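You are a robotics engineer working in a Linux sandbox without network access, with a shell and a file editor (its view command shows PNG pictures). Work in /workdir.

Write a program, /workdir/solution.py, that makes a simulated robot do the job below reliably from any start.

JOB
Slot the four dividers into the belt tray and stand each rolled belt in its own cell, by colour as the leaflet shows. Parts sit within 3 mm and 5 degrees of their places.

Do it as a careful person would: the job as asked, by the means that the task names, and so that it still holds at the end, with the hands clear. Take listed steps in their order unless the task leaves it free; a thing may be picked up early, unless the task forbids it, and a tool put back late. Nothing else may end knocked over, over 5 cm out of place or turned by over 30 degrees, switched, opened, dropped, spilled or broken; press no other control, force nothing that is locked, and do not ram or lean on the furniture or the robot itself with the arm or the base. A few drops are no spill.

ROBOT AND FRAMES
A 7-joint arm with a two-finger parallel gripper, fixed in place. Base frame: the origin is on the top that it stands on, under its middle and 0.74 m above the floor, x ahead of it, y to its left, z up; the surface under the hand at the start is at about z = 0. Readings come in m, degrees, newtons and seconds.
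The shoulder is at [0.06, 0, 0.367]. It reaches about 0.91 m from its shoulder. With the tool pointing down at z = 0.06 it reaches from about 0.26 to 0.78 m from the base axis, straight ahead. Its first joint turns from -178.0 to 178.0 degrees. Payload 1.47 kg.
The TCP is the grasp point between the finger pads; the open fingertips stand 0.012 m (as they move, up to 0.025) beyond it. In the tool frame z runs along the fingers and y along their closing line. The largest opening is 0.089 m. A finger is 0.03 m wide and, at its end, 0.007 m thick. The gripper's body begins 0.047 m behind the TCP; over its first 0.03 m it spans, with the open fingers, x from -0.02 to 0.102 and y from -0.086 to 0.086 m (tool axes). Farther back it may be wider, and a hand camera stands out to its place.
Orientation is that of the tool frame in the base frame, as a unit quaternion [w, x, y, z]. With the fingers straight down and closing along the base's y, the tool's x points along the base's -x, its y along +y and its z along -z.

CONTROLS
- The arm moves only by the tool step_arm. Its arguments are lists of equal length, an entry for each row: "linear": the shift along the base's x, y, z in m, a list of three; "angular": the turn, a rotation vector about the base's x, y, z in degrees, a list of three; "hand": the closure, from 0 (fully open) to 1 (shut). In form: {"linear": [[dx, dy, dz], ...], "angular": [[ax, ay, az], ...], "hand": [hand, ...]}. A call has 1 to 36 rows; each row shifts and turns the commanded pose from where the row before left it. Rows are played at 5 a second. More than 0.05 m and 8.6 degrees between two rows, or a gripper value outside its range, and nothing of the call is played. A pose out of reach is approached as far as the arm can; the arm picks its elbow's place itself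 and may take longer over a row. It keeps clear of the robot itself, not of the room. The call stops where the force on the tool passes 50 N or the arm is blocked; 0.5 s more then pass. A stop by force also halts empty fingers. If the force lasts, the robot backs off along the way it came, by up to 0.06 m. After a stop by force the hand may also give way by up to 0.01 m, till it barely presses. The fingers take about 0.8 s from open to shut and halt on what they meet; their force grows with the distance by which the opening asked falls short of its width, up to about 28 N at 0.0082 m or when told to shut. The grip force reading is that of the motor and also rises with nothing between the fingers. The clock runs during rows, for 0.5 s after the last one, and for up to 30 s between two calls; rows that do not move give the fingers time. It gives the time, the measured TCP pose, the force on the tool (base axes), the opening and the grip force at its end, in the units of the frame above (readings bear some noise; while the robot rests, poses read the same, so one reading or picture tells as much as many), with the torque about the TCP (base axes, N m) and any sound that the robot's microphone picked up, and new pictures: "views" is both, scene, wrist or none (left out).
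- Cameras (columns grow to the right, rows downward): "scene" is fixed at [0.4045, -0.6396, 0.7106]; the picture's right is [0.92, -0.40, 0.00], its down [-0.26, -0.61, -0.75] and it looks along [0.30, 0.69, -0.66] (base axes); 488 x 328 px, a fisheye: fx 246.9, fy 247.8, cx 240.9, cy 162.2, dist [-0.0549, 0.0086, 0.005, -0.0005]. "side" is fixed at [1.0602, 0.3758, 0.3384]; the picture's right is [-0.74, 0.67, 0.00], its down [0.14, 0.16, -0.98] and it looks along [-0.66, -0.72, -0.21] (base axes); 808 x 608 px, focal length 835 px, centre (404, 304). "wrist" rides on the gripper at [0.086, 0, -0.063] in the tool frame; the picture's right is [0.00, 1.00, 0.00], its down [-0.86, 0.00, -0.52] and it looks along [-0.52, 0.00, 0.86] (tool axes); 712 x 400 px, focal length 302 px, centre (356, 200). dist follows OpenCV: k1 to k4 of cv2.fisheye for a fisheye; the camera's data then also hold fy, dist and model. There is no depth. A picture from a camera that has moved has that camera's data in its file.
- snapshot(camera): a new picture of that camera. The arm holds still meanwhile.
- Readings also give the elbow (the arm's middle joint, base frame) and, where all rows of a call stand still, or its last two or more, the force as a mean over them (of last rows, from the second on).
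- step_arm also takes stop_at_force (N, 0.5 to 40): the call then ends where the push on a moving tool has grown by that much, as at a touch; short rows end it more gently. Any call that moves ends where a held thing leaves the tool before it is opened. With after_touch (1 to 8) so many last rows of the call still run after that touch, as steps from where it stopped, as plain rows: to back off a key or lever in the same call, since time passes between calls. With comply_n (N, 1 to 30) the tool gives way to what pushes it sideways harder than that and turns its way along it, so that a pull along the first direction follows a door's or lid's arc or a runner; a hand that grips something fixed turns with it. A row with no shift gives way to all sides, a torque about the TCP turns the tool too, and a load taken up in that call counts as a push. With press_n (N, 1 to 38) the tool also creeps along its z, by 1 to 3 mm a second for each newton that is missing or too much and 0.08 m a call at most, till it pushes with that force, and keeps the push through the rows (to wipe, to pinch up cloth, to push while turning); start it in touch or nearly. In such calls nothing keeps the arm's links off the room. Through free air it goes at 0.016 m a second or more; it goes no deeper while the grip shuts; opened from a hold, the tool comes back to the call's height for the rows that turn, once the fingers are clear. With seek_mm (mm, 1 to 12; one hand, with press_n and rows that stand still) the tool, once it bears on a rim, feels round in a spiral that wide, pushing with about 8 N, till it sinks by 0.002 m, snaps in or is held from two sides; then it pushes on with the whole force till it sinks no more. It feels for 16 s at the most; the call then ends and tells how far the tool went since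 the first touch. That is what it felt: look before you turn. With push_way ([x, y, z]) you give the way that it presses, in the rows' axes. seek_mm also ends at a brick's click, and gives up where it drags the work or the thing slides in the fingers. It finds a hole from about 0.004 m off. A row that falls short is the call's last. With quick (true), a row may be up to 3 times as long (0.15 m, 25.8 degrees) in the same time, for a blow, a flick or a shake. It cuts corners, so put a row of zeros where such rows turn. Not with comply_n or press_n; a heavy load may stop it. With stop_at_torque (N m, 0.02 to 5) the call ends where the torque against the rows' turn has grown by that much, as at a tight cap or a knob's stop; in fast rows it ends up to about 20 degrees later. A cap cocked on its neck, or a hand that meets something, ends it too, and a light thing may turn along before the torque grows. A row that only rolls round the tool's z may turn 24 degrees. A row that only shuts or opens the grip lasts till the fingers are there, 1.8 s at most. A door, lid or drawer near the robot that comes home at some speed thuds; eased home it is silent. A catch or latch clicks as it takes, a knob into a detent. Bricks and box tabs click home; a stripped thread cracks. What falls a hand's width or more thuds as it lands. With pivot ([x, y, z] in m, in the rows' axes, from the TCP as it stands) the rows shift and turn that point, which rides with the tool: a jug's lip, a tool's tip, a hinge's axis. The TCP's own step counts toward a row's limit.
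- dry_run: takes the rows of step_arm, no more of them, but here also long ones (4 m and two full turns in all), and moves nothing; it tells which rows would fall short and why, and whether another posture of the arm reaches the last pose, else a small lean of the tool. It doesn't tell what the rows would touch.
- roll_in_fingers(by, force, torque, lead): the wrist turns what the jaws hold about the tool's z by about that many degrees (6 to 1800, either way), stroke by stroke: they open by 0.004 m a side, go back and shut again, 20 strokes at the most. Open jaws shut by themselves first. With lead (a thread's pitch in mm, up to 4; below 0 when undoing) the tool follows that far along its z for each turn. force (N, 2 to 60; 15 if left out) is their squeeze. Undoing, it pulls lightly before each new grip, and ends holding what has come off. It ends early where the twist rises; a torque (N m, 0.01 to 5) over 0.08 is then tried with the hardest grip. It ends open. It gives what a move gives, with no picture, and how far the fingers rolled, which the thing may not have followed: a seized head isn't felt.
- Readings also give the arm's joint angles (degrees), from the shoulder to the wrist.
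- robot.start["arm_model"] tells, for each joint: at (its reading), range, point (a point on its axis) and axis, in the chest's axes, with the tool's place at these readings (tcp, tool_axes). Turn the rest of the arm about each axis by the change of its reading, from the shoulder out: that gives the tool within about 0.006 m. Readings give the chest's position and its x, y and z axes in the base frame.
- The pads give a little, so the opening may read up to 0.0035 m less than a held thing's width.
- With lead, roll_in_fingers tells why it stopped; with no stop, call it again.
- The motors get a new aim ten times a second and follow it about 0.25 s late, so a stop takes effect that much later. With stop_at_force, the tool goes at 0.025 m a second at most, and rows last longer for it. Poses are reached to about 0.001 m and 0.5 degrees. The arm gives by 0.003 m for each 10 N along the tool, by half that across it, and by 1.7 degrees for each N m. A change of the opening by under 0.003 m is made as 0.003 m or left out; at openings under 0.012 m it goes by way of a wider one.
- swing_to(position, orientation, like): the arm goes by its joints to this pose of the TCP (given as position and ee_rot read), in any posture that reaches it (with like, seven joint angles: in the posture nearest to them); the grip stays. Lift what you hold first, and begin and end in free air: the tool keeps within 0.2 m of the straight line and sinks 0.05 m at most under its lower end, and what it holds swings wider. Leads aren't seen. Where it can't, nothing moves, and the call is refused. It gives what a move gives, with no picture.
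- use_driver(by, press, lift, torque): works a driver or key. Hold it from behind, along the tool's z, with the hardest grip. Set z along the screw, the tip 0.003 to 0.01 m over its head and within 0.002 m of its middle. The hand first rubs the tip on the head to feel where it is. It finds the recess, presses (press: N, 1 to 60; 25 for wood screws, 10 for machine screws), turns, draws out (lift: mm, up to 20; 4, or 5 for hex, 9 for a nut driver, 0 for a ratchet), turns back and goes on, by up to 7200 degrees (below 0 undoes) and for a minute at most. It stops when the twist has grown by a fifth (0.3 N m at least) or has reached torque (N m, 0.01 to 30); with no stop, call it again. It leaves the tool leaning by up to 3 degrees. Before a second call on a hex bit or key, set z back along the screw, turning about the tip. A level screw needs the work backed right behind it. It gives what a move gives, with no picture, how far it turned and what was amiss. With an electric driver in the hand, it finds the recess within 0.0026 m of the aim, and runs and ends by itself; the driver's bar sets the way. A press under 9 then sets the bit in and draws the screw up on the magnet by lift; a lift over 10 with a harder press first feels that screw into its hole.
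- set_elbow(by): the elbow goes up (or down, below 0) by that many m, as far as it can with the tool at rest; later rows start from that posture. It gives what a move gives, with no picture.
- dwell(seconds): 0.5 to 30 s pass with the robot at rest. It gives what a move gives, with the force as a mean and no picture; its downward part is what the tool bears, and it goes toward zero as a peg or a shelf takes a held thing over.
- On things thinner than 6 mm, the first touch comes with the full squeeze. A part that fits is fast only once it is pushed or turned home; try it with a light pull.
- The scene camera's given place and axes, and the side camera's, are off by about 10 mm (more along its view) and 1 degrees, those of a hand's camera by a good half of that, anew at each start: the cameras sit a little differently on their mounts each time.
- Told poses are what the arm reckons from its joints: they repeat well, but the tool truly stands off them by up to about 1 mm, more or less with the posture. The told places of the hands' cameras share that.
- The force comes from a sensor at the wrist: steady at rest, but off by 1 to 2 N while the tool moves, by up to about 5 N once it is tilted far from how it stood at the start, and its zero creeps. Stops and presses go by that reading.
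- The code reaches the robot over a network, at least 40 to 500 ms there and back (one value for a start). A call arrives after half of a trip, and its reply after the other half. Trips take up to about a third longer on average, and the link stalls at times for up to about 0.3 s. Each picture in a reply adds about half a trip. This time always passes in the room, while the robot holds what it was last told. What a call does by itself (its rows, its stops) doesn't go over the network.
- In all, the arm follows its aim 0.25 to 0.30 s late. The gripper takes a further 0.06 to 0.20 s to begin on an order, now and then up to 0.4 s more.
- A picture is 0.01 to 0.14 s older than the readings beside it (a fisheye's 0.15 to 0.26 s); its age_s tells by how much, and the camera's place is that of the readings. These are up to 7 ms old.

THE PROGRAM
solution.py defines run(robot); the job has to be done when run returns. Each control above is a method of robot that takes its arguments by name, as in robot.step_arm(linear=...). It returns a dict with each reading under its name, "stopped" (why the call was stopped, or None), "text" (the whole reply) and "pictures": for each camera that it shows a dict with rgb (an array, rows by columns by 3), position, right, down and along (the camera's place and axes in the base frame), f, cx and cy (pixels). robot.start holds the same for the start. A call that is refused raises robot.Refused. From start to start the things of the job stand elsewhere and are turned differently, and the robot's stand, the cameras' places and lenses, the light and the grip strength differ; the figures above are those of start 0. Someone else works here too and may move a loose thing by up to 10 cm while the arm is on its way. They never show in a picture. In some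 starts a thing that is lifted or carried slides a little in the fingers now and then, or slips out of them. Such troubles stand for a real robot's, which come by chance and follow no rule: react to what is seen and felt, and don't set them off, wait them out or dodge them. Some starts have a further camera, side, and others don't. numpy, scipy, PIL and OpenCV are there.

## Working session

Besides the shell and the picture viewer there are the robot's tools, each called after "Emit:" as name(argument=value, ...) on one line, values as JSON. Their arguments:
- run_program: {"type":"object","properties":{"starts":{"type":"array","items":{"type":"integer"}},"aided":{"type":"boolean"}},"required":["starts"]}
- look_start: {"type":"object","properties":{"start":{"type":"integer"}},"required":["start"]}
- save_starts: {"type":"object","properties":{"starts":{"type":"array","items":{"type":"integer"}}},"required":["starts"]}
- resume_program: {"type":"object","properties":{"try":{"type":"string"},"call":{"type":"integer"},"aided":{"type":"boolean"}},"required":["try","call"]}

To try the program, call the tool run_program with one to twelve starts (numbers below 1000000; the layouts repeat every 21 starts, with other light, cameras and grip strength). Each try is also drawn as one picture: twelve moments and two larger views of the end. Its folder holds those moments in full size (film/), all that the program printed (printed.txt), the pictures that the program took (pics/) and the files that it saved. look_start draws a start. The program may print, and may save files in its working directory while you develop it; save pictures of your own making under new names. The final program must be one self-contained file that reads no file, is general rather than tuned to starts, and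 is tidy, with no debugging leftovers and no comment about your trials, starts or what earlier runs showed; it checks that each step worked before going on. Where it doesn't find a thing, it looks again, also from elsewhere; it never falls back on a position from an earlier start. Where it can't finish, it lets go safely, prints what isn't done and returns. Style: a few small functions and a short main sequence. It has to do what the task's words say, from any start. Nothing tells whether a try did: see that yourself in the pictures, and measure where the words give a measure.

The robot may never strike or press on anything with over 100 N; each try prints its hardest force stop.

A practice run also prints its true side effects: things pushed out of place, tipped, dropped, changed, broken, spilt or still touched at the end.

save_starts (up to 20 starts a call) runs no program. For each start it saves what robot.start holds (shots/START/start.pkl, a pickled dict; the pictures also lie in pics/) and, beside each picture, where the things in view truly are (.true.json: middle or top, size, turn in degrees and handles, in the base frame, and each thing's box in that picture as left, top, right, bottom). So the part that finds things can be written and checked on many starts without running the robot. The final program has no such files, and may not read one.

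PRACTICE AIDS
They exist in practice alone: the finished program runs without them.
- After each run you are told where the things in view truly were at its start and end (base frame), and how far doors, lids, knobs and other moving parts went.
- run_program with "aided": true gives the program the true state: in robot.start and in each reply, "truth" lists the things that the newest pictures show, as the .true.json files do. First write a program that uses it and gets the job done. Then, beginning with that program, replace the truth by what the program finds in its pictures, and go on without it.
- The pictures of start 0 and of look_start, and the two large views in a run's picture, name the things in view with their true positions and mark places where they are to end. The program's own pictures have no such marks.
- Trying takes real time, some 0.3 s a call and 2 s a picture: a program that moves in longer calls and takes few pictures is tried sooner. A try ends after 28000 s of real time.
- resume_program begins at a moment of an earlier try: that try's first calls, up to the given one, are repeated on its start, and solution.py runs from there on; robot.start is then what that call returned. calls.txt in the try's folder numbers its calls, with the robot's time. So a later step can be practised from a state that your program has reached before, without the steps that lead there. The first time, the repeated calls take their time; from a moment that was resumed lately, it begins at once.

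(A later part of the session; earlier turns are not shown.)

```bash
cd /workdir && cat p5_bench.py p6_job.py
```

```text
# ---------------------------------------------------------------- the bench

CRUISE = 0.18


class Bench:
    """What is known of the things on the table, and the hand's ways among them."""

    def __init__(self, arm):
        self.arm, self.tray, self.board, self.white = arm, None, None, None
        self.parts = [Divider("long divider", LONG, 0, 0)] + [
            Divider(f"{name} short divider", SHORT, x, 90)
            for name, x in (("left", -PITCH), ("middle", 0), ("right", PITCH))]
        self.held, self.grip, self.grasp, self.feet = None, None, None, []

    def blocks(self, without=None):
        blocks = ROBOT_STAND + self.feet + [Block(frame(), (9, 9), 0)]
        if self.tray is not None:
            blocks += [Block(self.tray @ frame(n * (d - TRAY_WALL / 2) + Z * TRAY_TOP),
                             (abs(n) * TRAY_WALL / 2 + t * h)[:2], 0) for n, t, d, h in rectangle_sides(TRAY_HALF)]
            blocks += [Block(raised(self.tray, TRAY_FLOOR), TRAY_HALF, 0)]
        if self.board is not None:
            blocks += [Block(raised(self.board, BOARD_TOP), BOARD_HALF, 0),
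                       Block(leaflet_plane(self.board, -0.006) @ flat(y=0.155), (0.28, 0.16), 0)]
        return blocks + [block for part in self.known(without) for block in part.blocks()]

    def known(self, without=None):
        return [part for part in self.parts if part.pose is not None and part not in (without, self.held)]

    def has_room(self, hands, points, room, without=None):
        return distances(self.blocks(without), np.vstack([apply(hand, points) for hand in hands])).min() > room

    def over_tray(self, pose):
        return (abs(apply(inv(self.tray), pose[:3, 3])[:2]) < TRAY_HALF).all()

    def check_grip(self):
        part = self.held
        if part and self.arm.width < self.grip.width - 0.004:
            self.held, part.astray = None, True
            part.pose = raised(on_table(self.arm.tool @ inv(self.grasp)), TRAY_TOP)
            raise Trouble(f"the {part.name} slipped out")

    def way_to(self, goal):
        """Up, across and down to the goal, as low as is clear of everything and easy on the wrist."""
        points = hand_points(self.arm.width)
        if self.held:
            points = np.vstack([points, apply(inv(self.grasp), self.held.body())])
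        for height in np.arange(CRUISE - 0.08 * bool(self.held), 0.36, 0.02):
            up, over = (raised(hand, max(0, height - hand[2, 3])) for hand in (self.arm.aim, goal))
            across = [up] + route(up, over)
            if (height > CRUISE - MM or all(in_reach(hand, 10) for hand in across)) and self.has_room(across, points, 0.018):
                break
        return route(self.arm.aim, up) + across[1:] + route(over, goal)

    def travel(self, goals, beyond=None):
        """Go to the first goal that the arm can get to, and from which it could go on; gives its number."""
        arm = self.arm
        if not self.held:
            arm.rise_to(CRUISE)
            arm.raise_elbow()
        for fresh in (abs(arm.reply["joint angles"][4]) > 100, True) if goals else ():
            if fresh:
                arm.unwind(bearing(self.tray))
            for number, goal in enumerate(goals[:6]):
                way = self.way_to(goal)
                if arm.can_follow(way + ([beyond[number]] if beyond else [])):
                    if not arm.play(way):
                        self.check_grip()
                        raise Trouble("the hand was stopped on its way")
                    return number
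        raise Trouble("the hand can't get there")

    def look_from(self, hands):
        points = hand_points(self.arm.width)
        self.travel([hand for hand in hands if in_reach(hand, 25) and self.has_room([hand], points, 0.02)])
        return self.arm.look()

    def look_down_at(self, point, height, yaw=None):
        yaw = yaw_of(self.arm.aim @ FLIP) if yaw is None else yaw
        return self.look_from(camera_on(point, yaw + turn, height + more, tilt) for more in (0, 0.05)
                              for tilt in (31, 15, 45, 0, -15) for turn in (0, -45, 45, -90, 90, -135, 135, 180))

    def look_round(self, point, far):
        """Slanting views of the point from up to three sides."""
        views = []
        for side in bearing(frame(point)) + np.array([-110, 0, 110]):
            with suppress(Trouble):
                views.append(self.look_from(camera_on(point, side + turn, far + more, tilt) for more in (0, 0.05)
                                            for tilt in (0, 12, 55, -15) for turn in (0, -25, 25)))
        return views

    # ---- the tray, the board and the leaflet

    def find_tray(self):
        """Look round until the tray is in view."""
        first = bearing(self.arm.aim if self.tray is None else self.tray)
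        for way in wrap(first + np.array([0, 45, -45, 90, -90, 135, -135])).clip(-140, 140):
            self.arm.unwind(way)
            found = search_tray(self.arm.look())
            if found.quality > 0.55:
                facing = bearing(found.pose) - 90 if self.tray is None else yaw_of(self.tray)
                return self.move_tray(facing_like(on_table(found.pose), facing))
        raise Trouble("the tray isn't to be seen")

    def move_tray(self, pose):
        for part in self.known():
            if self.over_tray(part.pose):
                part.pose = pose @ inv(self.tray) @ part.pose
        self.tray = pose

    def is_home(self, part, within=(0.002, 3.3)):
        return part in self.known() and not part.astray and np.less(gap(part.pose, part.seat_like(part.pose, self.tray)), within).all()

    def track_tray(self, views):
        """Follow a small shift of the tray; a dim view will do to confirm that it stands where it stood."""
        views = [view.without(apply(part.pose, part.body()) for part in self.known() if isinstance(part, Roll))
                 for view in views]
        grid = [edges for part in self.parts[:4] if self.is_home(part) for edges in part.seated_edges]
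        fits = [fit(views, lambda eye: joined([tray_edges(eye)] + grid), on_table(self.tray) @ flat(*shift),
                    (3, 3, 1, 0, 0, 1), (10, 6, 4, 3, 2)) for shift in product((0, -0.005, 0.005), repeat=2)]
        found = best_of(fits) if best_of(fits).quality > fits[0].quality + 0.03 else fits[0]
        if found.quality > 0.55:
            self.move_tray(found.pose)
        return found.quality > (0.3 if gap(found.pose, self.tray)[0] < 0.002 else 0.55)

    def check_tray(self):
        if not self.track_tray([self.look_down_at(self.tray[:3, 3], 0.3)]):
            self.find_tray()

    def calibrate(self):
        """Find how the camera sits on the hand from views all round the tray; gives the view of the whole board."""
        middle, facing = apply(self.tray, 0.04 * Z), yaw_of(self.tray) + 90
        views = [self.look_down_at(middle, 0.38, facing)]
        nearest = facing + 90 * round(wrap(bearing(self.tray) - facing) / 90)
        for turn, x in ((-90, -0.07), (0, 0), (90, 0.07)):
            spot = apply(self.tray, (x, 0, 0.04))
            views.append(self.look_from(camera_on(spot, nearest + turn, far) for far in (0.21, 0.3)))
        found = fit_mount(views, self.tray)
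        if found.quality < 0.75:
            raise Trouble("the views of the tray don't agree")
        self.tray, self.arm.mount = found.pose, inv(views[0].told) @ views[0].pose
        views[0].remount(self.arm.mount)
        return views[0]

    def read_leaflet(self, overview):
        """Find the board and its leaflet, and learn from this which belt goes where."""
        found = search_board(overview)
        if found.quality < 0.3:
            raise Trouble("the board isn't to be seen")
        for turn, x in product((0, 180), (0.135, 0.05, 0.2)):
            self.board = facing_like(found.pose, yaw_of(self.tray) + turn)
            spot, facing = apply(self.board, (x, 0.177, 0.055)), yaw_of(self.board) - 90
            view = self.look_from(camera_on(spot, facing + way, 0.25) for way in (0, -20, 20, -40, 40, -70, 70))
            panel = search_panel(view, self.board)
            self.white, colours = read_panel(view, panel.pose) if panel.quality > 0.6 else (None, None)
            if colours:
                self.tray = facing_like(self.tray, yaw_of(self.board))
                self.parts[4:] = [Roll(colour, cell) for colour, cell in zip(colours, CELLS) if colour]
                return
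        raise Trouble("the leaflet isn't to be read")

    # ---- the parts

    def holes(self, view):
        """The hole of each colour's roll in the view."""
        plane = level_planes(view, BOARD_TOP + ROLL_TALL, 180)[0]
        return {list(HUES)[hue_misfits(ring_colour(view, hole.pose), self.white)[:-1].argmin()]: hole.pose
                for hole in search_holes(view, plane, min(0.55, 2 * view.pose[2, 3]))[::-1]
                if apply(inv(self.board), hole.pose[:3, 3])[1] < BOARD_HALF[1]}

    def bare(self, view, without=None):
        """The view without the board's light trim and the known parts."""
        trim = [apply(self.board, filled(n * (d - 0.005) - t * h + Z * BOARD_TOP, n * d + t * h))
                for n, t, d, h in rectangle_sides(BOARD_HALF)]
        return view.without(trim + [apply(part.pose, part.body()) for part in self.known(without)])

    def note_rolls(self, view):
        holes = self.holes(view)
        for roll in self.parts[4:]:
            if roll.colour in holes and not roll.astray and (roll.pose is None or gap(roll.pose, holes[roll.colour])[0] > 0.015):
                roll.pose = holes[roll.colour]

    def note_dividers(self, view):
        """Find the dividers in their feet on the board; of the short ones, those nearest to the tray come first."""
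        for length in (LONG, SHORT):
            parts = [part for part in self.parts[:4] if part.length == length]
            missing = [part for part in parts if part.pose is None]
            bare = self.bare(view)
            fits = [parts[0].near(bare, guess.pose) for guess in search_dividers(bare, length, THICK, 20)] if missing else []
            for found in sorted(fits, key=lambda found: -found.quality):
                on_board = (abs(apply(inv(self.board), found.pose[:3, 3])[:2]) < BOARD_HALF).all()
                if missing and on_board and found.quality > 0.62 and self.has_room([found.pose], parts[0].body() * (1, 0, 0), MM):
                    missing.pop(0).pose = found.pose
                    self.feet += [Block(on_table(found.pose) @ flat(side * 0.368 * length, 0, FOOT_TOP), (0.01, 0.011), 0)
                                  for side in (-1, 1)]
            poses = sorted((part.pose for part in parts if part.pose is not None), key=lambda pose: gap(pose, self.tray)[0])
            for part, pose in zip(parts, poses):
                part.pose = pose

    def floors(self, pose):
        """The heights of what a part at about this place may stand on."""
        return (TRAY_FLOOR,) if self.over_tray(pose) else (BOARD_TOP, 0)

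    def measure_roll(self, view, hole):
        """A roll stands upright, or leans off the board's edge."""
        shape = roll_top_edges if self.over_tray(hole) else roll_edges
        found = fit_roll(view, hole, shape, [(floor + ROLL_TALL, 0 * Z) for floor in self.floors(hole)], STANDING)
        local = apply(inv(self.board), hole[:3, 3])
        leans = [(0.041, 21 * self.board[:3, :3] @ np.cross(Z, n)) for n, _, d, _ in rectangle_sides(BOARD_HALF)
                 if -0.02 < local @ n - d < 0.045]
        leaning = fit_roll(view, hole, shape, leans, LEANING)
        return leaning if leaning.quality > found.quality and tilt_of(leaning.pose) > 12 else found

    def measure(self, part, view):
        """The pose of a part that stands about where it was, or None."""
        if isinstance(part, Divider):
            found = best_of(part.near(view, raised(on_table(part.pose), floor + TALL))
                            for floor in self.floors(part.pose))
        else:
            hole = self.holes(view).get(part.colour)
            found = best_of([] if hole is None else [self.measure_roll(view, hole)])
        return found.pose if found.quality > 0.55 else None

    def stations(self, first=None):
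        """Views from above: of the first pose from two sides, then over the board and the table round it."""
        spots = [] if first is None else [(*apply(inv(self.board), first[:3, 3])[:2], turn) for turn in (0, 120)]
        for x, y, turn in spots + [(-0.22, -0.08, 0), (0.22, -0.08, 0), (0, 0, 0), (-0.3, -0.05, 90), (0.25, -0.05, 90),
                                   (0, -0.25, 0), (-0.3, -0.25, 90), (0.3, -0.25, -90), (-0.45, 0, -90), (0.45, 0, 90)]:
            with suppress(Trouble):
                yield self.look_down_at(apply(self.board, (x, y, 0.04)), 0.3, yaw_of(self.board) + 90 + turn)

    def take_stock(self, overview):
        for view in chain([overview], islice(self.stations(), 3)):
            self.note_rolls(view)
            self.note_dividers(view)
            if len(self.known()) == len(self.parts):
                return

    def confirm(self, part):
        """Look closely at where the part was last seen; True if it stands there or thereabouts."""
        for _ in range(3):
            last = part.pose
            if last is None or part.astray:
                break
            with suppress(Trouble):
                view = self.look_down_at(last[:3, 3], 0.19)
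                self.note_rolls(view)
                found = self.measure(part, view)
                part.pose = part.pose if found is None else found
                if found is not None and gap(last, found)[0] < 0.03:
                    return True
            if part.pose is last:
                break
        return False

    def sight(self, part, view):
        """Level frames on the sight line to what, in this view, is most likely the part."""
        eye, blocks = view.pose[:3, 3], self.blocks(part)
        view = self.bare(view, part)

        def likelihood(found):
            return found.quality - (0 if part.pose is None else gap(found.pose, part.pose)[0])

        seen = [found for found in part.sightings(view, self.white)
                if apply(inv(self.board), found.pose[:3, 3])[1] < BOARD_HALF[1] + 0.02]
        fits = [part.anyhow([view], [found.pose], blocks) for found in sorted(seen, key=likelihood)[-3:]]
        fits = [found for found in fits if found.quality > 0.45]
        if not fits:
            return []
        middle = part.middle(max(fits, key=likelihood).pose)
        sight = middle[:3, 3] - eye
        return [flat(*eye + sight * (z - eye[2]) / sight[2], yaw_along(middle)) for z in (0.015, 0.03, 0.045, 0.06)]

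    def pin_down(self, part, views, middles):
        """Take the part's pose from views from all round, whichever way it stands or lies; False if it isn't there."""
        views, blocks = [self.bare(view, part) for view in views], self.blocks(part)
        found = part.anyhow(views, middles, blocks)
        if found.quality > 0.3:
            middle = part.middle(found.pose)
            found = best_of([found, part.anyhow(views, [flat(*middle[:3, 3] + rise * Z, yaw_along(middle))
                                                        for rise in (0, -0.012, -0.024)], blocks)])
        if found.quality < 0.5:
            return False
        part.pose = found.pose
        part.astray = not any(np.less(gap(found.pose, raised(on_table(found.pose), floor + part.tall)), (0.003, 3)).all()
                              for floor in self.floors(found.pose))
        return True

    def locate(self, part):
        """Find the part where it stood, else wherever it has been put or has fallen."""
        if self.confirm(part):
            return
        for view in self.stations(part.pose):
            last = part.pose
            self.note_rolls(view)
            if part.pose is not last and self.confirm(part):
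                return
            middles = self.sight(part, view)
            if middles and self.pin_down(part, [view] + self.look_round(middles[1][:3, 3], 0.2 + part.half[0] / 3), middles):
                return
        raise Trouble(f"the {part.name} isn't to be seen")


# ---------------------------------------------------------------- the job

HOVER = 0.05
SPARE_SPOTS = ([(x, y, BOARD_TOP) for x, y in ((0, 0.068), (0, 0.125), (0.21, 0.07), (-0.22, -0.06), (0.22, -0.04))]
               + [(x, -0.2, 0) for x in (0, -0.1, 0.1, -0.2, 0.2)])
NUDGES = MM * np.array([(0, 0), (0, 0), (0.7, 0), (-0.7, 0)])


def above(part_pose, grasp):
    return part_pose @ flat(z=HOVER) @ grasp


def spare_places(bench, part):
    """Free places on the table where the part can be stood, in several turns."""
    places = [bench.board @ flat(x, y, z + part.tall, yaw) for (x, y, z), yaw in product(SPARE_SPOTS, range(0, 360, 90))]
    return [place for place in places if bench.has_room([place], part.body() * (1, 1, 0) - Z * 0.01, 0.008, part)]


def plans(bench, part):
    """Grips that take the part to its seat, then those that take it to a spare place, each with that place."""
    points = np.vstack([hand_points(part.width), hand_points(part.opening)])

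    def works(pose, hand):
        return in_reach(pose @ hand) and in_reach(above(pose, hand)) and bench.has_room([pose @ hand], points, MM, part)

    def cost(grip):
        return grip.cost + 60 * max(0, 0.17 - posture(part.pose @ grip.lean @ grip.hand)[0])

    grips = sorted((grip for grip in part.grips() if works(part.pose @ grip.lean, grip.hand)), key=cost)
    found = []
    for places, most in (([raised(bench.tray @ seat, part.drop) for seat in part.seats], 4), (spare_places(bench, part), 8)):
        for grip in grips:
            if len(found) < most and all(gap(grip.lean @ grip.hand, other.lean @ other.hand)[1] > 14 for other, _ in found):
                handiest = sorted(places, key=lambda place: abs(twist(place @ grip.hand)))
                found += islice(((grip, place) for place in handiest if works(place, grip.hand)), 1)
    return found


def pick_up(bench, part):
    """Take the part and lift it; gives where it is to go."""
    arm = bench.arm
    arm.grip(part.opening)
    bench.locate(part)
    options = plans(bench, part)
    options = options[part.misses % max(1, len(options)):]
    grip, place = options[bench.travel([above(part.pose @ grip.lean, grip.hand) for grip, _ in options],
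                                       [part.pose @ grip.lean @ grip.hand for grip, _ in options])]
    found = part.near(arm.look(), part.pose)
    if found.quality < 0.45:
        raise Trouble(f"the {part.name} has moved")
    part.pose = found.pose
    hover, hand = above(part.pose @ grip.lean, grip.hand), part.pose @ grip.lean @ grip.hand
    arm.move(hover)
    reached = arm.move(hand, 0.005, stop_at_force=6)
    if reached:
        arm.grip(0)
    if not reached or not -0.004 < arm.width - part.width < 0.008:
        arm.grip(part.opening)
        arm.move(hover)
        part.misses += 1
        raise Trouble(f"the fingers missed the {part.name}")
    bench.held, bench.grasp, part.pose = part, grip.hand, None
    arm.move(hover, 0.01)
    bench.check_grip()
    return place


def sight_in(bench, part, place):
    """Hover over the place and measure the held part and the tray; gives the hand's pose for setting it down."""
    arm, seat = bench.arm, inv(bench.tray) @ place
    for _ in range(2):
        views = []
        for back in part.backs:
            hover = flat(*-back * heading(yaw_of(place @ bench.grasp @ FLIP))) @ above(place, bench.grasp)
            arm.move(hover, 0.02) if np.less(gap(arm.aim, hover), (0.05, 15)).all() else bench.travel([hover])
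            views.append(arm.look())
        bench.check_grip()
        found = part.in_hand(views, bench.grasp)
        if found.quality < 0.4:
            continue
        bench.grasp = inv(found.pose)
        if not bench.over_tray(place):
            return place @ bench.grasp
        if bench.track_tray([view.without([apply(view.tool @ found.pose, part.body())]) for view in views]):
            return bench.tray @ seat @ bench.grasp
    raise Trouble(f"the {part.name} and the tray aren't to be seen together")


def slot_in(bench, divider, place):
    """Lower the divider into its grooves, feeling for them, and press it home."""
    arm, seat = bench.arm, inv(bench.tray) @ place
    for nudge in NUDGES:
        goal = sight_in(bench, divider, bench.tray @ seat)
        goal = goal @ inv(bench.grasp) @ flat(*nudge) @ bench.grasp
        arm.settle(raised(goal, TALL + 0.008))
        goal = frame(arm.aim[:3, 3] - raised(goal, TALL + 0.008)[:3, 3]) @ goal
        if arm.move(raised(goal, TALL - 0.004), 0.0015, stop_at_force=3):
            arm.move(raised(goal, -0.003), 0.002, stop_at_force=8)
            if arm.tool[2, 3] < goal[2, 3] + 0.007:
                return
        arm.rise_to(goal[2, 3] + HOVER, 0.01)
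    raise Trouble(f"the {divider.name} doesn't go in")


def set_down(bench, part, place):
    """Lower the part until it stands, or until the fingertips are just over the tray's rim."""
    arm, seat = bench.arm, inv(bench.tray) @ place @ flat(z=-part.drop * bench.over_tray(place), yaw=-part.release_turn)
    for _ in range(3):
        goal = sight_in(bench, part, bench.tray @ seat)
        lowest = apply(goal, hand_points(part.width))[:, 2].min()
        goal = raised(goal, max(-MM, TRAY_TOP + MM - lowest) if bench.over_tray(place) else -MM)
        arm.move(raised(goal, 0.035))
        arm.move(raised(goal, 0.008), 0.005, stop_at_force=4) and arm.move(goal, 0.002, stop_at_force=4)
        if arm.tool[2, 3] < goal[2, 3] + 0.006:
            return
        arm.rise_to(goal[2, 3] + HOVER, 0.01)
    raise Trouble(f"the {part.name} doesn't go down")


def let_go(bench):
    arm, part = bench.arm, bench.held
    arm.grip(part.opening)
    bench.held, part.pose = None, arm.tool @ inv(bench.grasp)
    arm.move(raised(arm.aim, HOVER), 0.015)


def lay_aside(bench):
    """Put down what is held: at a spare place if the hand gets there, else on what lies under it."""
    arm = bench.arm
    with suppress(Trouble):
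        bench.travel([hand for hand in (above(place, bench.grasp) for place in spare_places(bench, bench.held))
                      if in_reach(hand)])
    arm.move(raised(arm.aim, bench.held.tall - (arm.aim @ inv(bench.grasp))[2, 3]), 0.005, stop_at_force=10)
    let_go(bench)


def inspect(bench, parts):
    """Measure the tray and these parts in it from two sides."""
    spot = apply(bench.tray, TRAY_TOP * Z)
    facing = yaw_of(bench.tray) + 45 + 90 * round(wrap(bearing(bench.tray) - yaw_of(bench.tray) - 90) / 90)
    views = [bench.look_from(camera_on(spot, facing + turn, far, tilt) for far in (0.22, 0.28) for tilt in (20, 0, 31))
             for turn in (0, 90)]
    if not bench.track_tray(views):
        bench.find_tray()
        raise Trouble("the tray has moved")
    for part in parts:
        if part.pose is not None:
            shape = roll_top_edges if isinstance(part, Roll) else part.edges
            found = fit(views, shape, part.pose, part.in_cell, (6, 4, 3, 2, 2))
            part.pose = found.pose if found.quality > 0.4 else None


def put_home(bench, part):
    """Take the part to its seat, or on its way there, and see where it has come to stand."""
    arm = bench.arm
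    try:
        place = pick_up(bench, part)
        (slot_in if isinstance(part, Divider) and bench.over_tray(place) else set_down)(bench, part, place)
    except Trouble:
        if bench.held:
            lay_aside(bench)
            bench.check_tray()
        raise
    let_go(bench)
    view = arm.look()
    if bench.over_tray(place):
        bench.track_tray([view])
    part.pose = bench.measure(part, view)
    if not bench.is_home(part, (0.003, 6)):
        raise Trouble(f"the {part.name} isn't in its place yet")


def persist(step, *arguments, tries=8):
    for remaining in reversed(range(tries)):
        try:
            return step(*arguments)
        except Trouble as trouble:
            if not remaining:
                raise
            print(f"Going on, as {trouble}.")


def fill(bench, parts):
    """Put these parts home, again if need be, until they are seen to sit right."""
    for _ in range(4):
        for part in parts:
            if not bench.is_home(part):
                persist(put_home, bench, part)
        persist(inspect, bench, parts, tries=3)
        if all(bench.is_home(part) for part in parts):
            return
    raise Trouble("not all parts sit right")


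def survey(bench):
    bench.find_tray()
    overview = bench.calibrate()
    bench.read_leaflet(overview)
    bench.take_stock(overview)


def run(robot):
    bench = Bench(Arm(robot))
    try:
        persist(survey, bench, tries=3)
        fill(bench, bench.parts[:1])
        fill(bench, bench.parts[:4])
        fill(bench, bench.parts)
    except Trouble as trouble:
        left = [part.name for part in bench.parts if not bench.is_home(part)] + ["belts"] * (len(bench.parts) == 4)
        print(f"Stopped, as {trouble}. Not done: {', '.join(left)}.")
    bench.arm.rise_to(CRUISE)
```

```bash
cd /workdir && cat t32.py t33.py t34.py; cat hooks.py exp_drop.py rec.py devrun.py dev_solution.py; cat off.py ed.py
```

```text
from off import *
cases=[]
for d in sorted(glob.glob('runs/018_*/cases.pkl')):
    for c in pickle.load(open(d,'rb')): c['run']=d.split('/')[1][-3:]; cases.append(c)
if __name__=='__main__':
    ims=[]
    for i,c in enumerate(cases):
        v=View(c['views'][1] if len(c['views'])>1 else c['first'],c['mount']); v.free[:]=1
        im=cv2.resize(crop(v,[],np.array(c['truth']['centre']),125,1),(200,200),interpolation=cv2.INTER_AREA)
        cv2.putText(im,f"{i} {c['run']} n{len(c['views'])} t{c['truth']['tilt']:.0f}",(2,14),0,.5,(255,255,0),1); ims.append(im)
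    sheet(ims,7)
from t32 import *
from multiprocessing import Pool
def bench_for(c):
    b=Bench(None); b.tray,b.board,b.white=c['tray'],c['board'],c['white']
    b.parts+=[Roll(n,cell) for n,cell in zip(['purple','brown','red','yellow','white','green','blue'],CELLS)]
    K=dict(c['known'])
    for p in b.parts: p.pose=K.get(p.name)
    b.feet=[Block(b.tray@flat(x,y,FOOT_TOP,a)@flat(s*0.368*L),(0.01,0.011),0) for x,y,a,L in ((0,.14,0,LONG),(-.19,.09,90,SHORT),(-.24,.09,90,SHORT),(-.29,.09,90,SHORT)) for s in (-1,1)]
    p=[p for p in b.parts if p.name==c['name']][0]; p.pose=flat(*c['spot'][:2],TRAY_TOP); p.astray=True
    return b,p
def one(i):
    c=cases[i]; b,p=bench_for(c); t=np.array(c['truth']['centre']); t0=time.process_time()
    views=[View(r,c['mount']) for r in [c['first']]+c['views']]
    m=b.sight(p,views[0]); t1=time.process_time()
    if not m: return f'{i} {c["name"]} nothing',None
    px=np.linalg.norm(views[0].pixels(m[1][:3,3])-views[0].pixels(t))
    import core; Q=[]; bo=core.best_of
    def spy(f): r=bo(f); Q.append(r.quality); return r
    core.best_of=spy; ok=b.pin_down(p,views,m); core.best_of=bo
    return '%2d %-8s px %3.0f | %s q %.2f>%.2f err %s tilt %3.0f true %3.0f astray %d cpu %.0f+%.0f'%(i,c['name'][:8],px,ok,Q[0],Q[-1],((p.middle(p.pose)[:3,3]-t)*1000).round(1),tilt_of(p.pose),c['truth']['tilt'],p.astray,t1-t0,time.process_time()-t1),p.pose if ok else None
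if __name__=='__main__':
    cv2.setNumThreads(1); ids=[int(a) for a in sys.argv[1:]] or range(len(cases))
    R=Pool(2).map(one,ids,1); pickle.dump(dict(zip(ids,[r[1] for r in R])),open('found.pkl','wb'))
    for r in R: print(r[0])
from t33 import *
F=pickle.load(open('found.pkl','rb')); ims=[]
for i in map(int,sys.argv[2:]):
    c=cases[i]; p=part_of(c['name'])
    bodies=[apply(q,part_of(n).body()) for n,q in c['known'] if q is not None]
    v=View(([c['first']]+c['views'])[int(sys.argv[1])],c['mount']).without(bodies)
    im=draw(v,[(p.outline,F[i])] if F.get(i) is not None else []); cv2.circle(im,tuple(v.pixels(np.array(c['truth']['centre'])).astype(int)),4,(255,0,255),2)
    cv2.putText(im,str(i),(5,25),0,1,(255,255,0),2); ims.append(cv2.resize(im,None,fx=.66,fy=.66,interpolation=cv2.INTER_AREA))
sheet(ims,3)
B=C.Bench
hook(B,'find_tray',lambda v,b:say('find_tray',P(b.tray)))
hook(B,'calibrate',lambda v,b:say('calibrate',P(b.tray),b.arm.mount[:3,3]*1000,C.turn_of(b.arm.mount)))
hook(B,'read_leaflet',lambda v,b,*a:say('leaflet',rel(b.board),[p.name[:3] for p in b.parts[4:]]))
hook(B,'scan',lambda v,b,*a:say('scan',*[p.name[:3]+('-' if p.pose is None else str((C.apply(C.inv(b.tray),p.pose[:3,3])[:2]*1000).astype(int))) for p in b.parts]))
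hook(B,'measure',lambda v,b,p,*a:say('  measure',p.name,rel(v),'q%.2f'%S['q']))
hook(B,'track_tray',lambda v,b,*a:say('  tray',v,P(b.tray),'q%.2f'%S['q']))
hook(B,'travel',lambda v,b,*a:v and say('  travel took option',v))
hook(C,'fit',lambda v,*a:S.update(q=v.quality))
hook(C,'best_of',lambda v,*a:S.update(q=v.quality))
hook(C,'put_home',None,lambda b,p:say('== PART',p.name))
def _g(v,b,p):
    say('  plans',len(v),*['(%.1f %s l%.0f %s)'%(g.cost,H(g.hand),C.tilt_of(g.lean),'seat' if b.over_tray(pl) else 'spare') for g,pl in v[:2]])
hook(C,'plans',_g)
hook(C.Arm,'unwind',lambda v,a,w:say('  unwind',a.reply['joint angles']))
hook(C,'pick_up',lambda v,b,p:say('  picked w',b.arm.width,b.arm.reply['ft_force'],b.arm.reply['joint angles']))
def _h(v,p,view,grasp):
    d=grasp@v.pose; say('  in_hand d',d[:3,3]*1000,C.turn_of(d),'q%.2f'%v.quality)
hook(C.Part,'in_hand',_h)
hook(C.Arm,'settle',lambda v,a,g:say('  settle',(a.tool-g)[:3,3]*1000))
def _p(v,a,poses,**k):
    if not v or 'stop_at_force' in k: say('    play',v,k.get('stop_at_force',''),'dz %.1f'%((a.tool-poses[-1])[2,3]*1000),a.reply['ft_force'],a.reply['ft_torque'],(a.reply['stopped'] or '')[:50] or ('' if v else 'SHORT'))
hook(C.Arm,'play',_p)
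hook(C,'sight_in'); hook(C,'slot_in'); hook(C,'set_down'); hook(B,'locate')
def _i(v,b,parts):
    for p in parts:
        if p.pose is None: say('  inspect',p.name,'NONE'); continue
        seat=min(p.seats,key=lambda s:C.gap(b.tray@s,p.pose)[1]); d=C.inv(b.tray@seat)@p.pose
        say('  inspect',p.name,d[:3,3]*1000,C.turn_of(d),'ok' if b.is_home(p) else 'OFF')
hook(C,'inspect',_i)
hook(C,'put_home')
def _n(v,p,view,guess):
    if sys._getframe(2).f_code.co_name=='pick_up': d=C.inv(guess)@v.pose; say('  hover d',d[:3,3]*1000,C.turn_of(d),'q%.2f'%v.quality)
hook(C.Part,'near',_n)
hook(C,'lay_aside',None,lambda b:say('  LAY ASIDE'))
hook(B,'check_grip')
# dev hook: let parts fall on their way, photograph them, go on without them
import os
start=int(os.getcwd().split('start')[-1]); rng=np.random.default_rng(start)
kind=C.Divider if start<309 else C.Roll
gone=set(); home0=C.Bench.is_home; put0=C.put_home
C.Bench.is_home=lambda b,p,*a: (p in gone and sys._getframe(1).f_code.co_name in ("fill","<genexpr>")) or home0(b,p,*a)
def put(b,p):
    if isinstance(p,kind) and not hasattr(p,'tried') and (rng.random()<0.85 if 'long' not in p.name else start%3==0):
        total=np.linalg.norm((p.pose-b.tray@p.seats[0])[:2,3])+0.06
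        r.drop_at=rng.uniform(0.03,0.8*total); say('  will drop after',round(r.drop_at,3),'of',round(total,3))
    p.tried=1; old=None if p.pose is None else p.pose[:3,3].copy()
    known=[(q.name,q.pose) for q in b.parts if q is not p]
    try: put0(b,p)
    except C.Trouble as e:
        if 'slipped' not in str(e): raise
        gone.add(p); tool=b.arm.tool; b.arm.grip(0.061); spot=tool[:3,3]*(1,1,0)+0.02*C.Z
        v=b.look_down_at(spot,0.3); key='long' if 'long' in p.name else 'short' if 'short' in p.name else p.colour
        ts=[t for t in b.arm.reply['truth'] if key in t['name'] and not any(np.linalg.norm(np.array(t['centre'][:2])-q[:2,3])<0.004 for n,q in known if q is not None) and not any(np.linalg.norm(np.array(t['centre'])-c)<0.003 for c in fallen)]
        if not ts: say('  DROPPED',p.name,'not in view'); return
        t=ts[0]; fallen.append(np.array(t['centre'])); first=b.arm.reply
        say('  DROPPED',p.name,'from',rel(tool@C.FLIP),'to',(C.apply(C.inv(b.tray),t['centre'])*1000).round(),'yaw',C.wrap(t['yaw']-C.yaw_of(b.tray)).round(),'tilt',t['tilt'],t.get('foot_top_z'))
        n0=len(r.log); b.look_round(np.array(t['centre'])+rng.normal(size=3)*0.006,0.26 if key=='long' else 0.2)
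        cases.append(dict(name=p.name,truth=t,first=first,views=[x[2] for x in r.log[n0:] if x[2].get('pictures')],known=known,tray=b.tray,board=b.board,white=b.white,mount=b.arm.mount,spot=spot,others=list(fallen[:-1])))
        pickle.dump(cases,open('cases.pkl','wb'))
        if key=='long' or (key=='short' and abs(C.apply(C.inv(b.tray),t['centre'])[0])<0.10): raise Stop()
    finally: r.drop_at=None
class Stop(BaseException): pass
cases=[]; fallen=[]
C.put_home=put
C.inspect=lambda b,parts:None
if kind is C.Divider:
    fill0=C.fill; C.fill=lambda b,parts: fill0(b,parts[:4])
import pickle, time, os, json, numpy as np
class Budget(BaseException): pass
class Recorder:
    """Wraps the robot and keeps every call and reply. drop_at: path length after which the held thing is let fall."""
    def __init__(s, robot, most=1300):
        s._r=robot; s.start=robot.start; s.Refused=robot.Refused; s.log=[('start',{},robot.start)]; s.most=most; s.t0=time.time()
        s.drop_at=None; s.width=0; s.shut=False
    def raw(s,name,**k):
        if len(s.log)>s.most or time.time()-s.t0>2400: raise Budget()
        r=getattr(s._r,name)(**k); s.log.append((name,k,r)); s.width=r.get('gripper_width',s.width)
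        if name=='step_arm': s.shut=k['hand'][-1]==1
        return r
    def __getattr__(s,name):
        def call(**k):
            if name=='step_arm' and s.drop_at is not None and s.shut and s.width>0.003 and k['hand'][0]==1:
                run=np.cumsum(np.linalg.norm(k['linear'],axis=1))
                if run[-1]>s.drop_at:
                    n=int(np.argmax(run>s.drop_at)); s.drop_at=None; o=round(1-(s.width+0.02)/0.0888,3)
                    lin=(k['linear']+[[0,0,0]]*3)[:n+3]; ang=(k['angular']+[[0,0,0]]*3)[:n+3]
                    s.raw(name,linear=lin[-36:],angular=ang[-36:],hand=([1]*n+[o]*3)[-36:],views='none')
                    r=dict(s.raw(name,linear=[[0,0,0]],angular=[[0,0,0]],hand=[1],views='none')); r['stopped']='stopped in row 1: the held thing left the tool (dev)'
                    return r
                s.drop_at-=run[-1]
            return s.raw(name,**k)
        return call
    def save(s): pickle.dump(s.log,open('log.pkl','wb'))
"""Runs core.run with a trace of the main steps in trace.txt and all calls in log.pkl."""
import sys, time, pickle, traceback, functools, shutil
sys.path.insert(0,'/workdir')
import numpy as np, core as C
from rec import Recorder
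np.set_printoptions(suppress=True,precision=2,linewidth=200)
def P(p):
    return 'None' if p is None else '[%.1f %.1f %.1f y%.1f t%.1f]'%(*(p[:3,3]*1000),C.yaw_of(p),C.tilt_of(p))
def H(p): return P(p@C.FLIP)
def run(robot):
    r=Recorder(robot); out=open('trace.txt','w'); S={'b':None}; t0=time.process_time(); shutil.copy('/workdir/core.py','core_used.py')
    def say(*a):
        b=S['b']; print('%3d %5.0fs'%(len(r.log)-1,b.arm.reply['time_s'] if b else 0),*a,file=out,flush=True)
    def rel(p): 
        b=S['b']; return P(None if p is None else C.inv(b.tray)@p)
    def hook(owner,name,after=None,before=None):
        f=getattr(owner,name)
        @functools.wraps(f)
        def g(*a,**k):
            if before: before(*a,**k)
            try: v=f(*a,**k)
            except C.Trouble as e:
                if not getattr(e,'said',0): say('  TROUBLE in',name,':',e); e.said=1
                raise
            if after: after(v,*a,**k)
            return v
        setattr(owner,name,g)
    hook(C.Bench,'__init__',lambda v,b,*a:S.update(b=b))
    exec(open('/workdir/hooks.py').read(),dict(globals(),**locals()))
    extra=open('/workdir/extra.txt').read().split()
    for f in extra: exec(open('/workdir/'+f).read(),dict(globals(),**locals()))
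    try: C.run(r)
    except BaseException: traceback.print_exc(file=out); print("dev stop",sys.exc_info()[0].__name__,sys.exc_info()[1])
    finally:
        say('cpu %.0f'%(time.process_time()-t0)); r.save(); out.close()
import sys; sys.path.insert(0,'/workdir')
from devrun import run
import pickle,sys,time
from core import *
from PIL import Image
np.set_printoptions(suppress=True,precision=2,linewidth=200)
def tagged(run):
    log=pickle.load(open(f'/workdir/runs/{run}/log.pkl','rb'))
    truth={}
    for n,k,r in log:
        for t in r.get('truth',[]): truth[t['name'] if t['name']!='short divider' else 's%.2f%.2f'%tuple(t['centre'][:2])]=t
    return [(r['tag'],r) for n,k,r in log if r.get('tag')],truth
def draw(view,items,scale=1):
    im=view.rgb.copy(); im[view.free==0]=im[view.free==0]*0.6+[0,0,100]
    im=cv2.resize(im.clip(0,255).astype(np.uint8),None,fx=scale,fy=scale,interpolation=cv2.INTER_CUBIC)
    for shape,pose in items:
        e=shape(apply(inv(pose),view.pose[:3,3]))
        for u in (view.pixels(apply(pose,e.at))+0.5)*scale-0.5:
            if abs(u).max()<1e4: cv2.circle(im,tuple(np.round(u).astype(int)),0 if scale<2 else 1,(0,255,0),-1)
    return im
def sheet(ims,n,name='a'):
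    ims=list(ims)
    while len(ims)%n: ims.append(0*ims[0])
    Image.fromarray(np.vstack([np.hstack(ims[i:i+n]) for i in range(0,len(ims),n)])).save(f'/workdir/v/{name}.png')
def err(pose,t):
    return np.r_[(pose[:2,3]-t['centre'][:2])*1000,wrap(2*(yaw_of(pose)-t['yaw']))/2]
import re,glob,os
def load(run):
    log=pickle.load(open(f'/workdir/runs/{run}/log.pkl','rb'))
    m=[l for l in open(f'/workdir/runs/{run}/trace.txt') if ' calibrate [' in l]
    M=frame()
    if m:
        a,b=[np.array(x.split(),float) for x in re.findall(r'\[([^\]]*)\]',m[-1])[1:3]]; M=frame(a*MM,b)
    return log,M
def thing(r,name): return [t for t in r['truth'] if name in t['name']]
def roll_pose(t): return flat(*t['centre'][:2],round(t['centre'][2]+0.0172,3),t['yaw'])@flat(-0.002,0.0008)
def crop(v,items,point,half=70,scale=3):
    im=draw(v,items,scale); u=(v.pixels(point)*scale).astype(int); h=half*scale
    im=cv2.copyMakeBorder(im,h,h,h,h,0); u=u.clip(0,np.array([712,400])*scale)
    return im[u[1]:u[1]+2*h,u[0]:u[0]+2*h]
def sub(f,a,b):
    s=open(f).read(); assert s.count(a)==1,(f,a,s.count(a)); open(f,'w').write(s.replace(a,b))
def between(f,a,b,new):
    s=open(f).read(); assert s.count(a)==1,(f,a,s.count(a)); i=s.index(a); j=s.index(b,i+1) if b else len(s); open(f,'w').write(s[:i]+new+s[j:])
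```

```bash
cd /workdir; cat t21.py; ls runs | tail -30; ls -d */ 
```

```text
from off import *
import core as C
# plans for every part of every layout, from the truth
import json
class A: width=0.061
def bench_of(s):
    t={}
    for n,k,r in load(s)[0][:24]:
        t.update({(x['name'],tuple(np.round(x['centre'],2)) if 'short' in x['name'] else 0):x for x in r.get('truth',[])})
    t=list(t.values())
    b=Bench(A()); g=lambda n:[x for x in t if n in x['name']]
    bd=g('belt board')[0]; lf=g('leaflet')[0]; b.board=flat(*bd['centre'][:2],0,bd['yaw'])
    if apply(inv(b.board),lf['centre'])[1]<0: b.board=b.board@flat(yaw=180)
    tr=g('belt tray')[0]; b.tray=facing_like(flat(*tr['centre'][:2],0,tr['yaw']),yaw_of(b.board))
    for p,x in zip(b.parts,g('long')+sorted(g('short'),key=lambda x:-apply(inv(b.tray),x['centre'])[0])): p.pose=flat(*x['centre'][:2],0.039,x['yaw'])
    b.parts[4:]=[Roll(c,cell) for c,cell in zip(['purple','brown','red','yellow',None,'white','green','blue'],CELLS) if c]
    for p in b.parts[4:]: p.pose=roll_pose(g(p.colour)[0])
    b.feet=[Block(raised(on_table(p.pose), FOOT_TOP), (p.length / 2 - 0.015, 0.012), 0) for p in b.parts[:4]]
    return b
if __name__=='__main__':
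  for s in sys.argv[1:]:
    b=bench_of(s); out=[]; t0=time.time()
    for p in b.parts:
        o=plans(b,p)
        if not o: out.append(p.name[:3]+' NONE')
        else:
            g,pl=o[0]; out.append('%s %.1f/%d%s sp%d'%(p.name[:3],g.cost,len(o),'' if b.over_tray(pl) else ' SPARE',len(spare_places(b,p))))
        p.pose=b.tray@p.seats[0]
    print(s,*out,sep=' | '); print('%.0fs'%(time.time()-t0))
015_start122
015_start123
015_start124
015_start125
015_start126
015_start129
015_start131
015_start135
015_start137
015_start147
016_start200
016_start201
016_start209
016_start210
017_start200
017_start201
017_start209
017_start210
018_start300
018_start301
018_start302
018_start303
018_start304
018_start305
018_start306
018_start307
018_start308
018_start309
018_start310
018_start311
__pycache__/
pics/
runs/
shots/
start0/
v/
```

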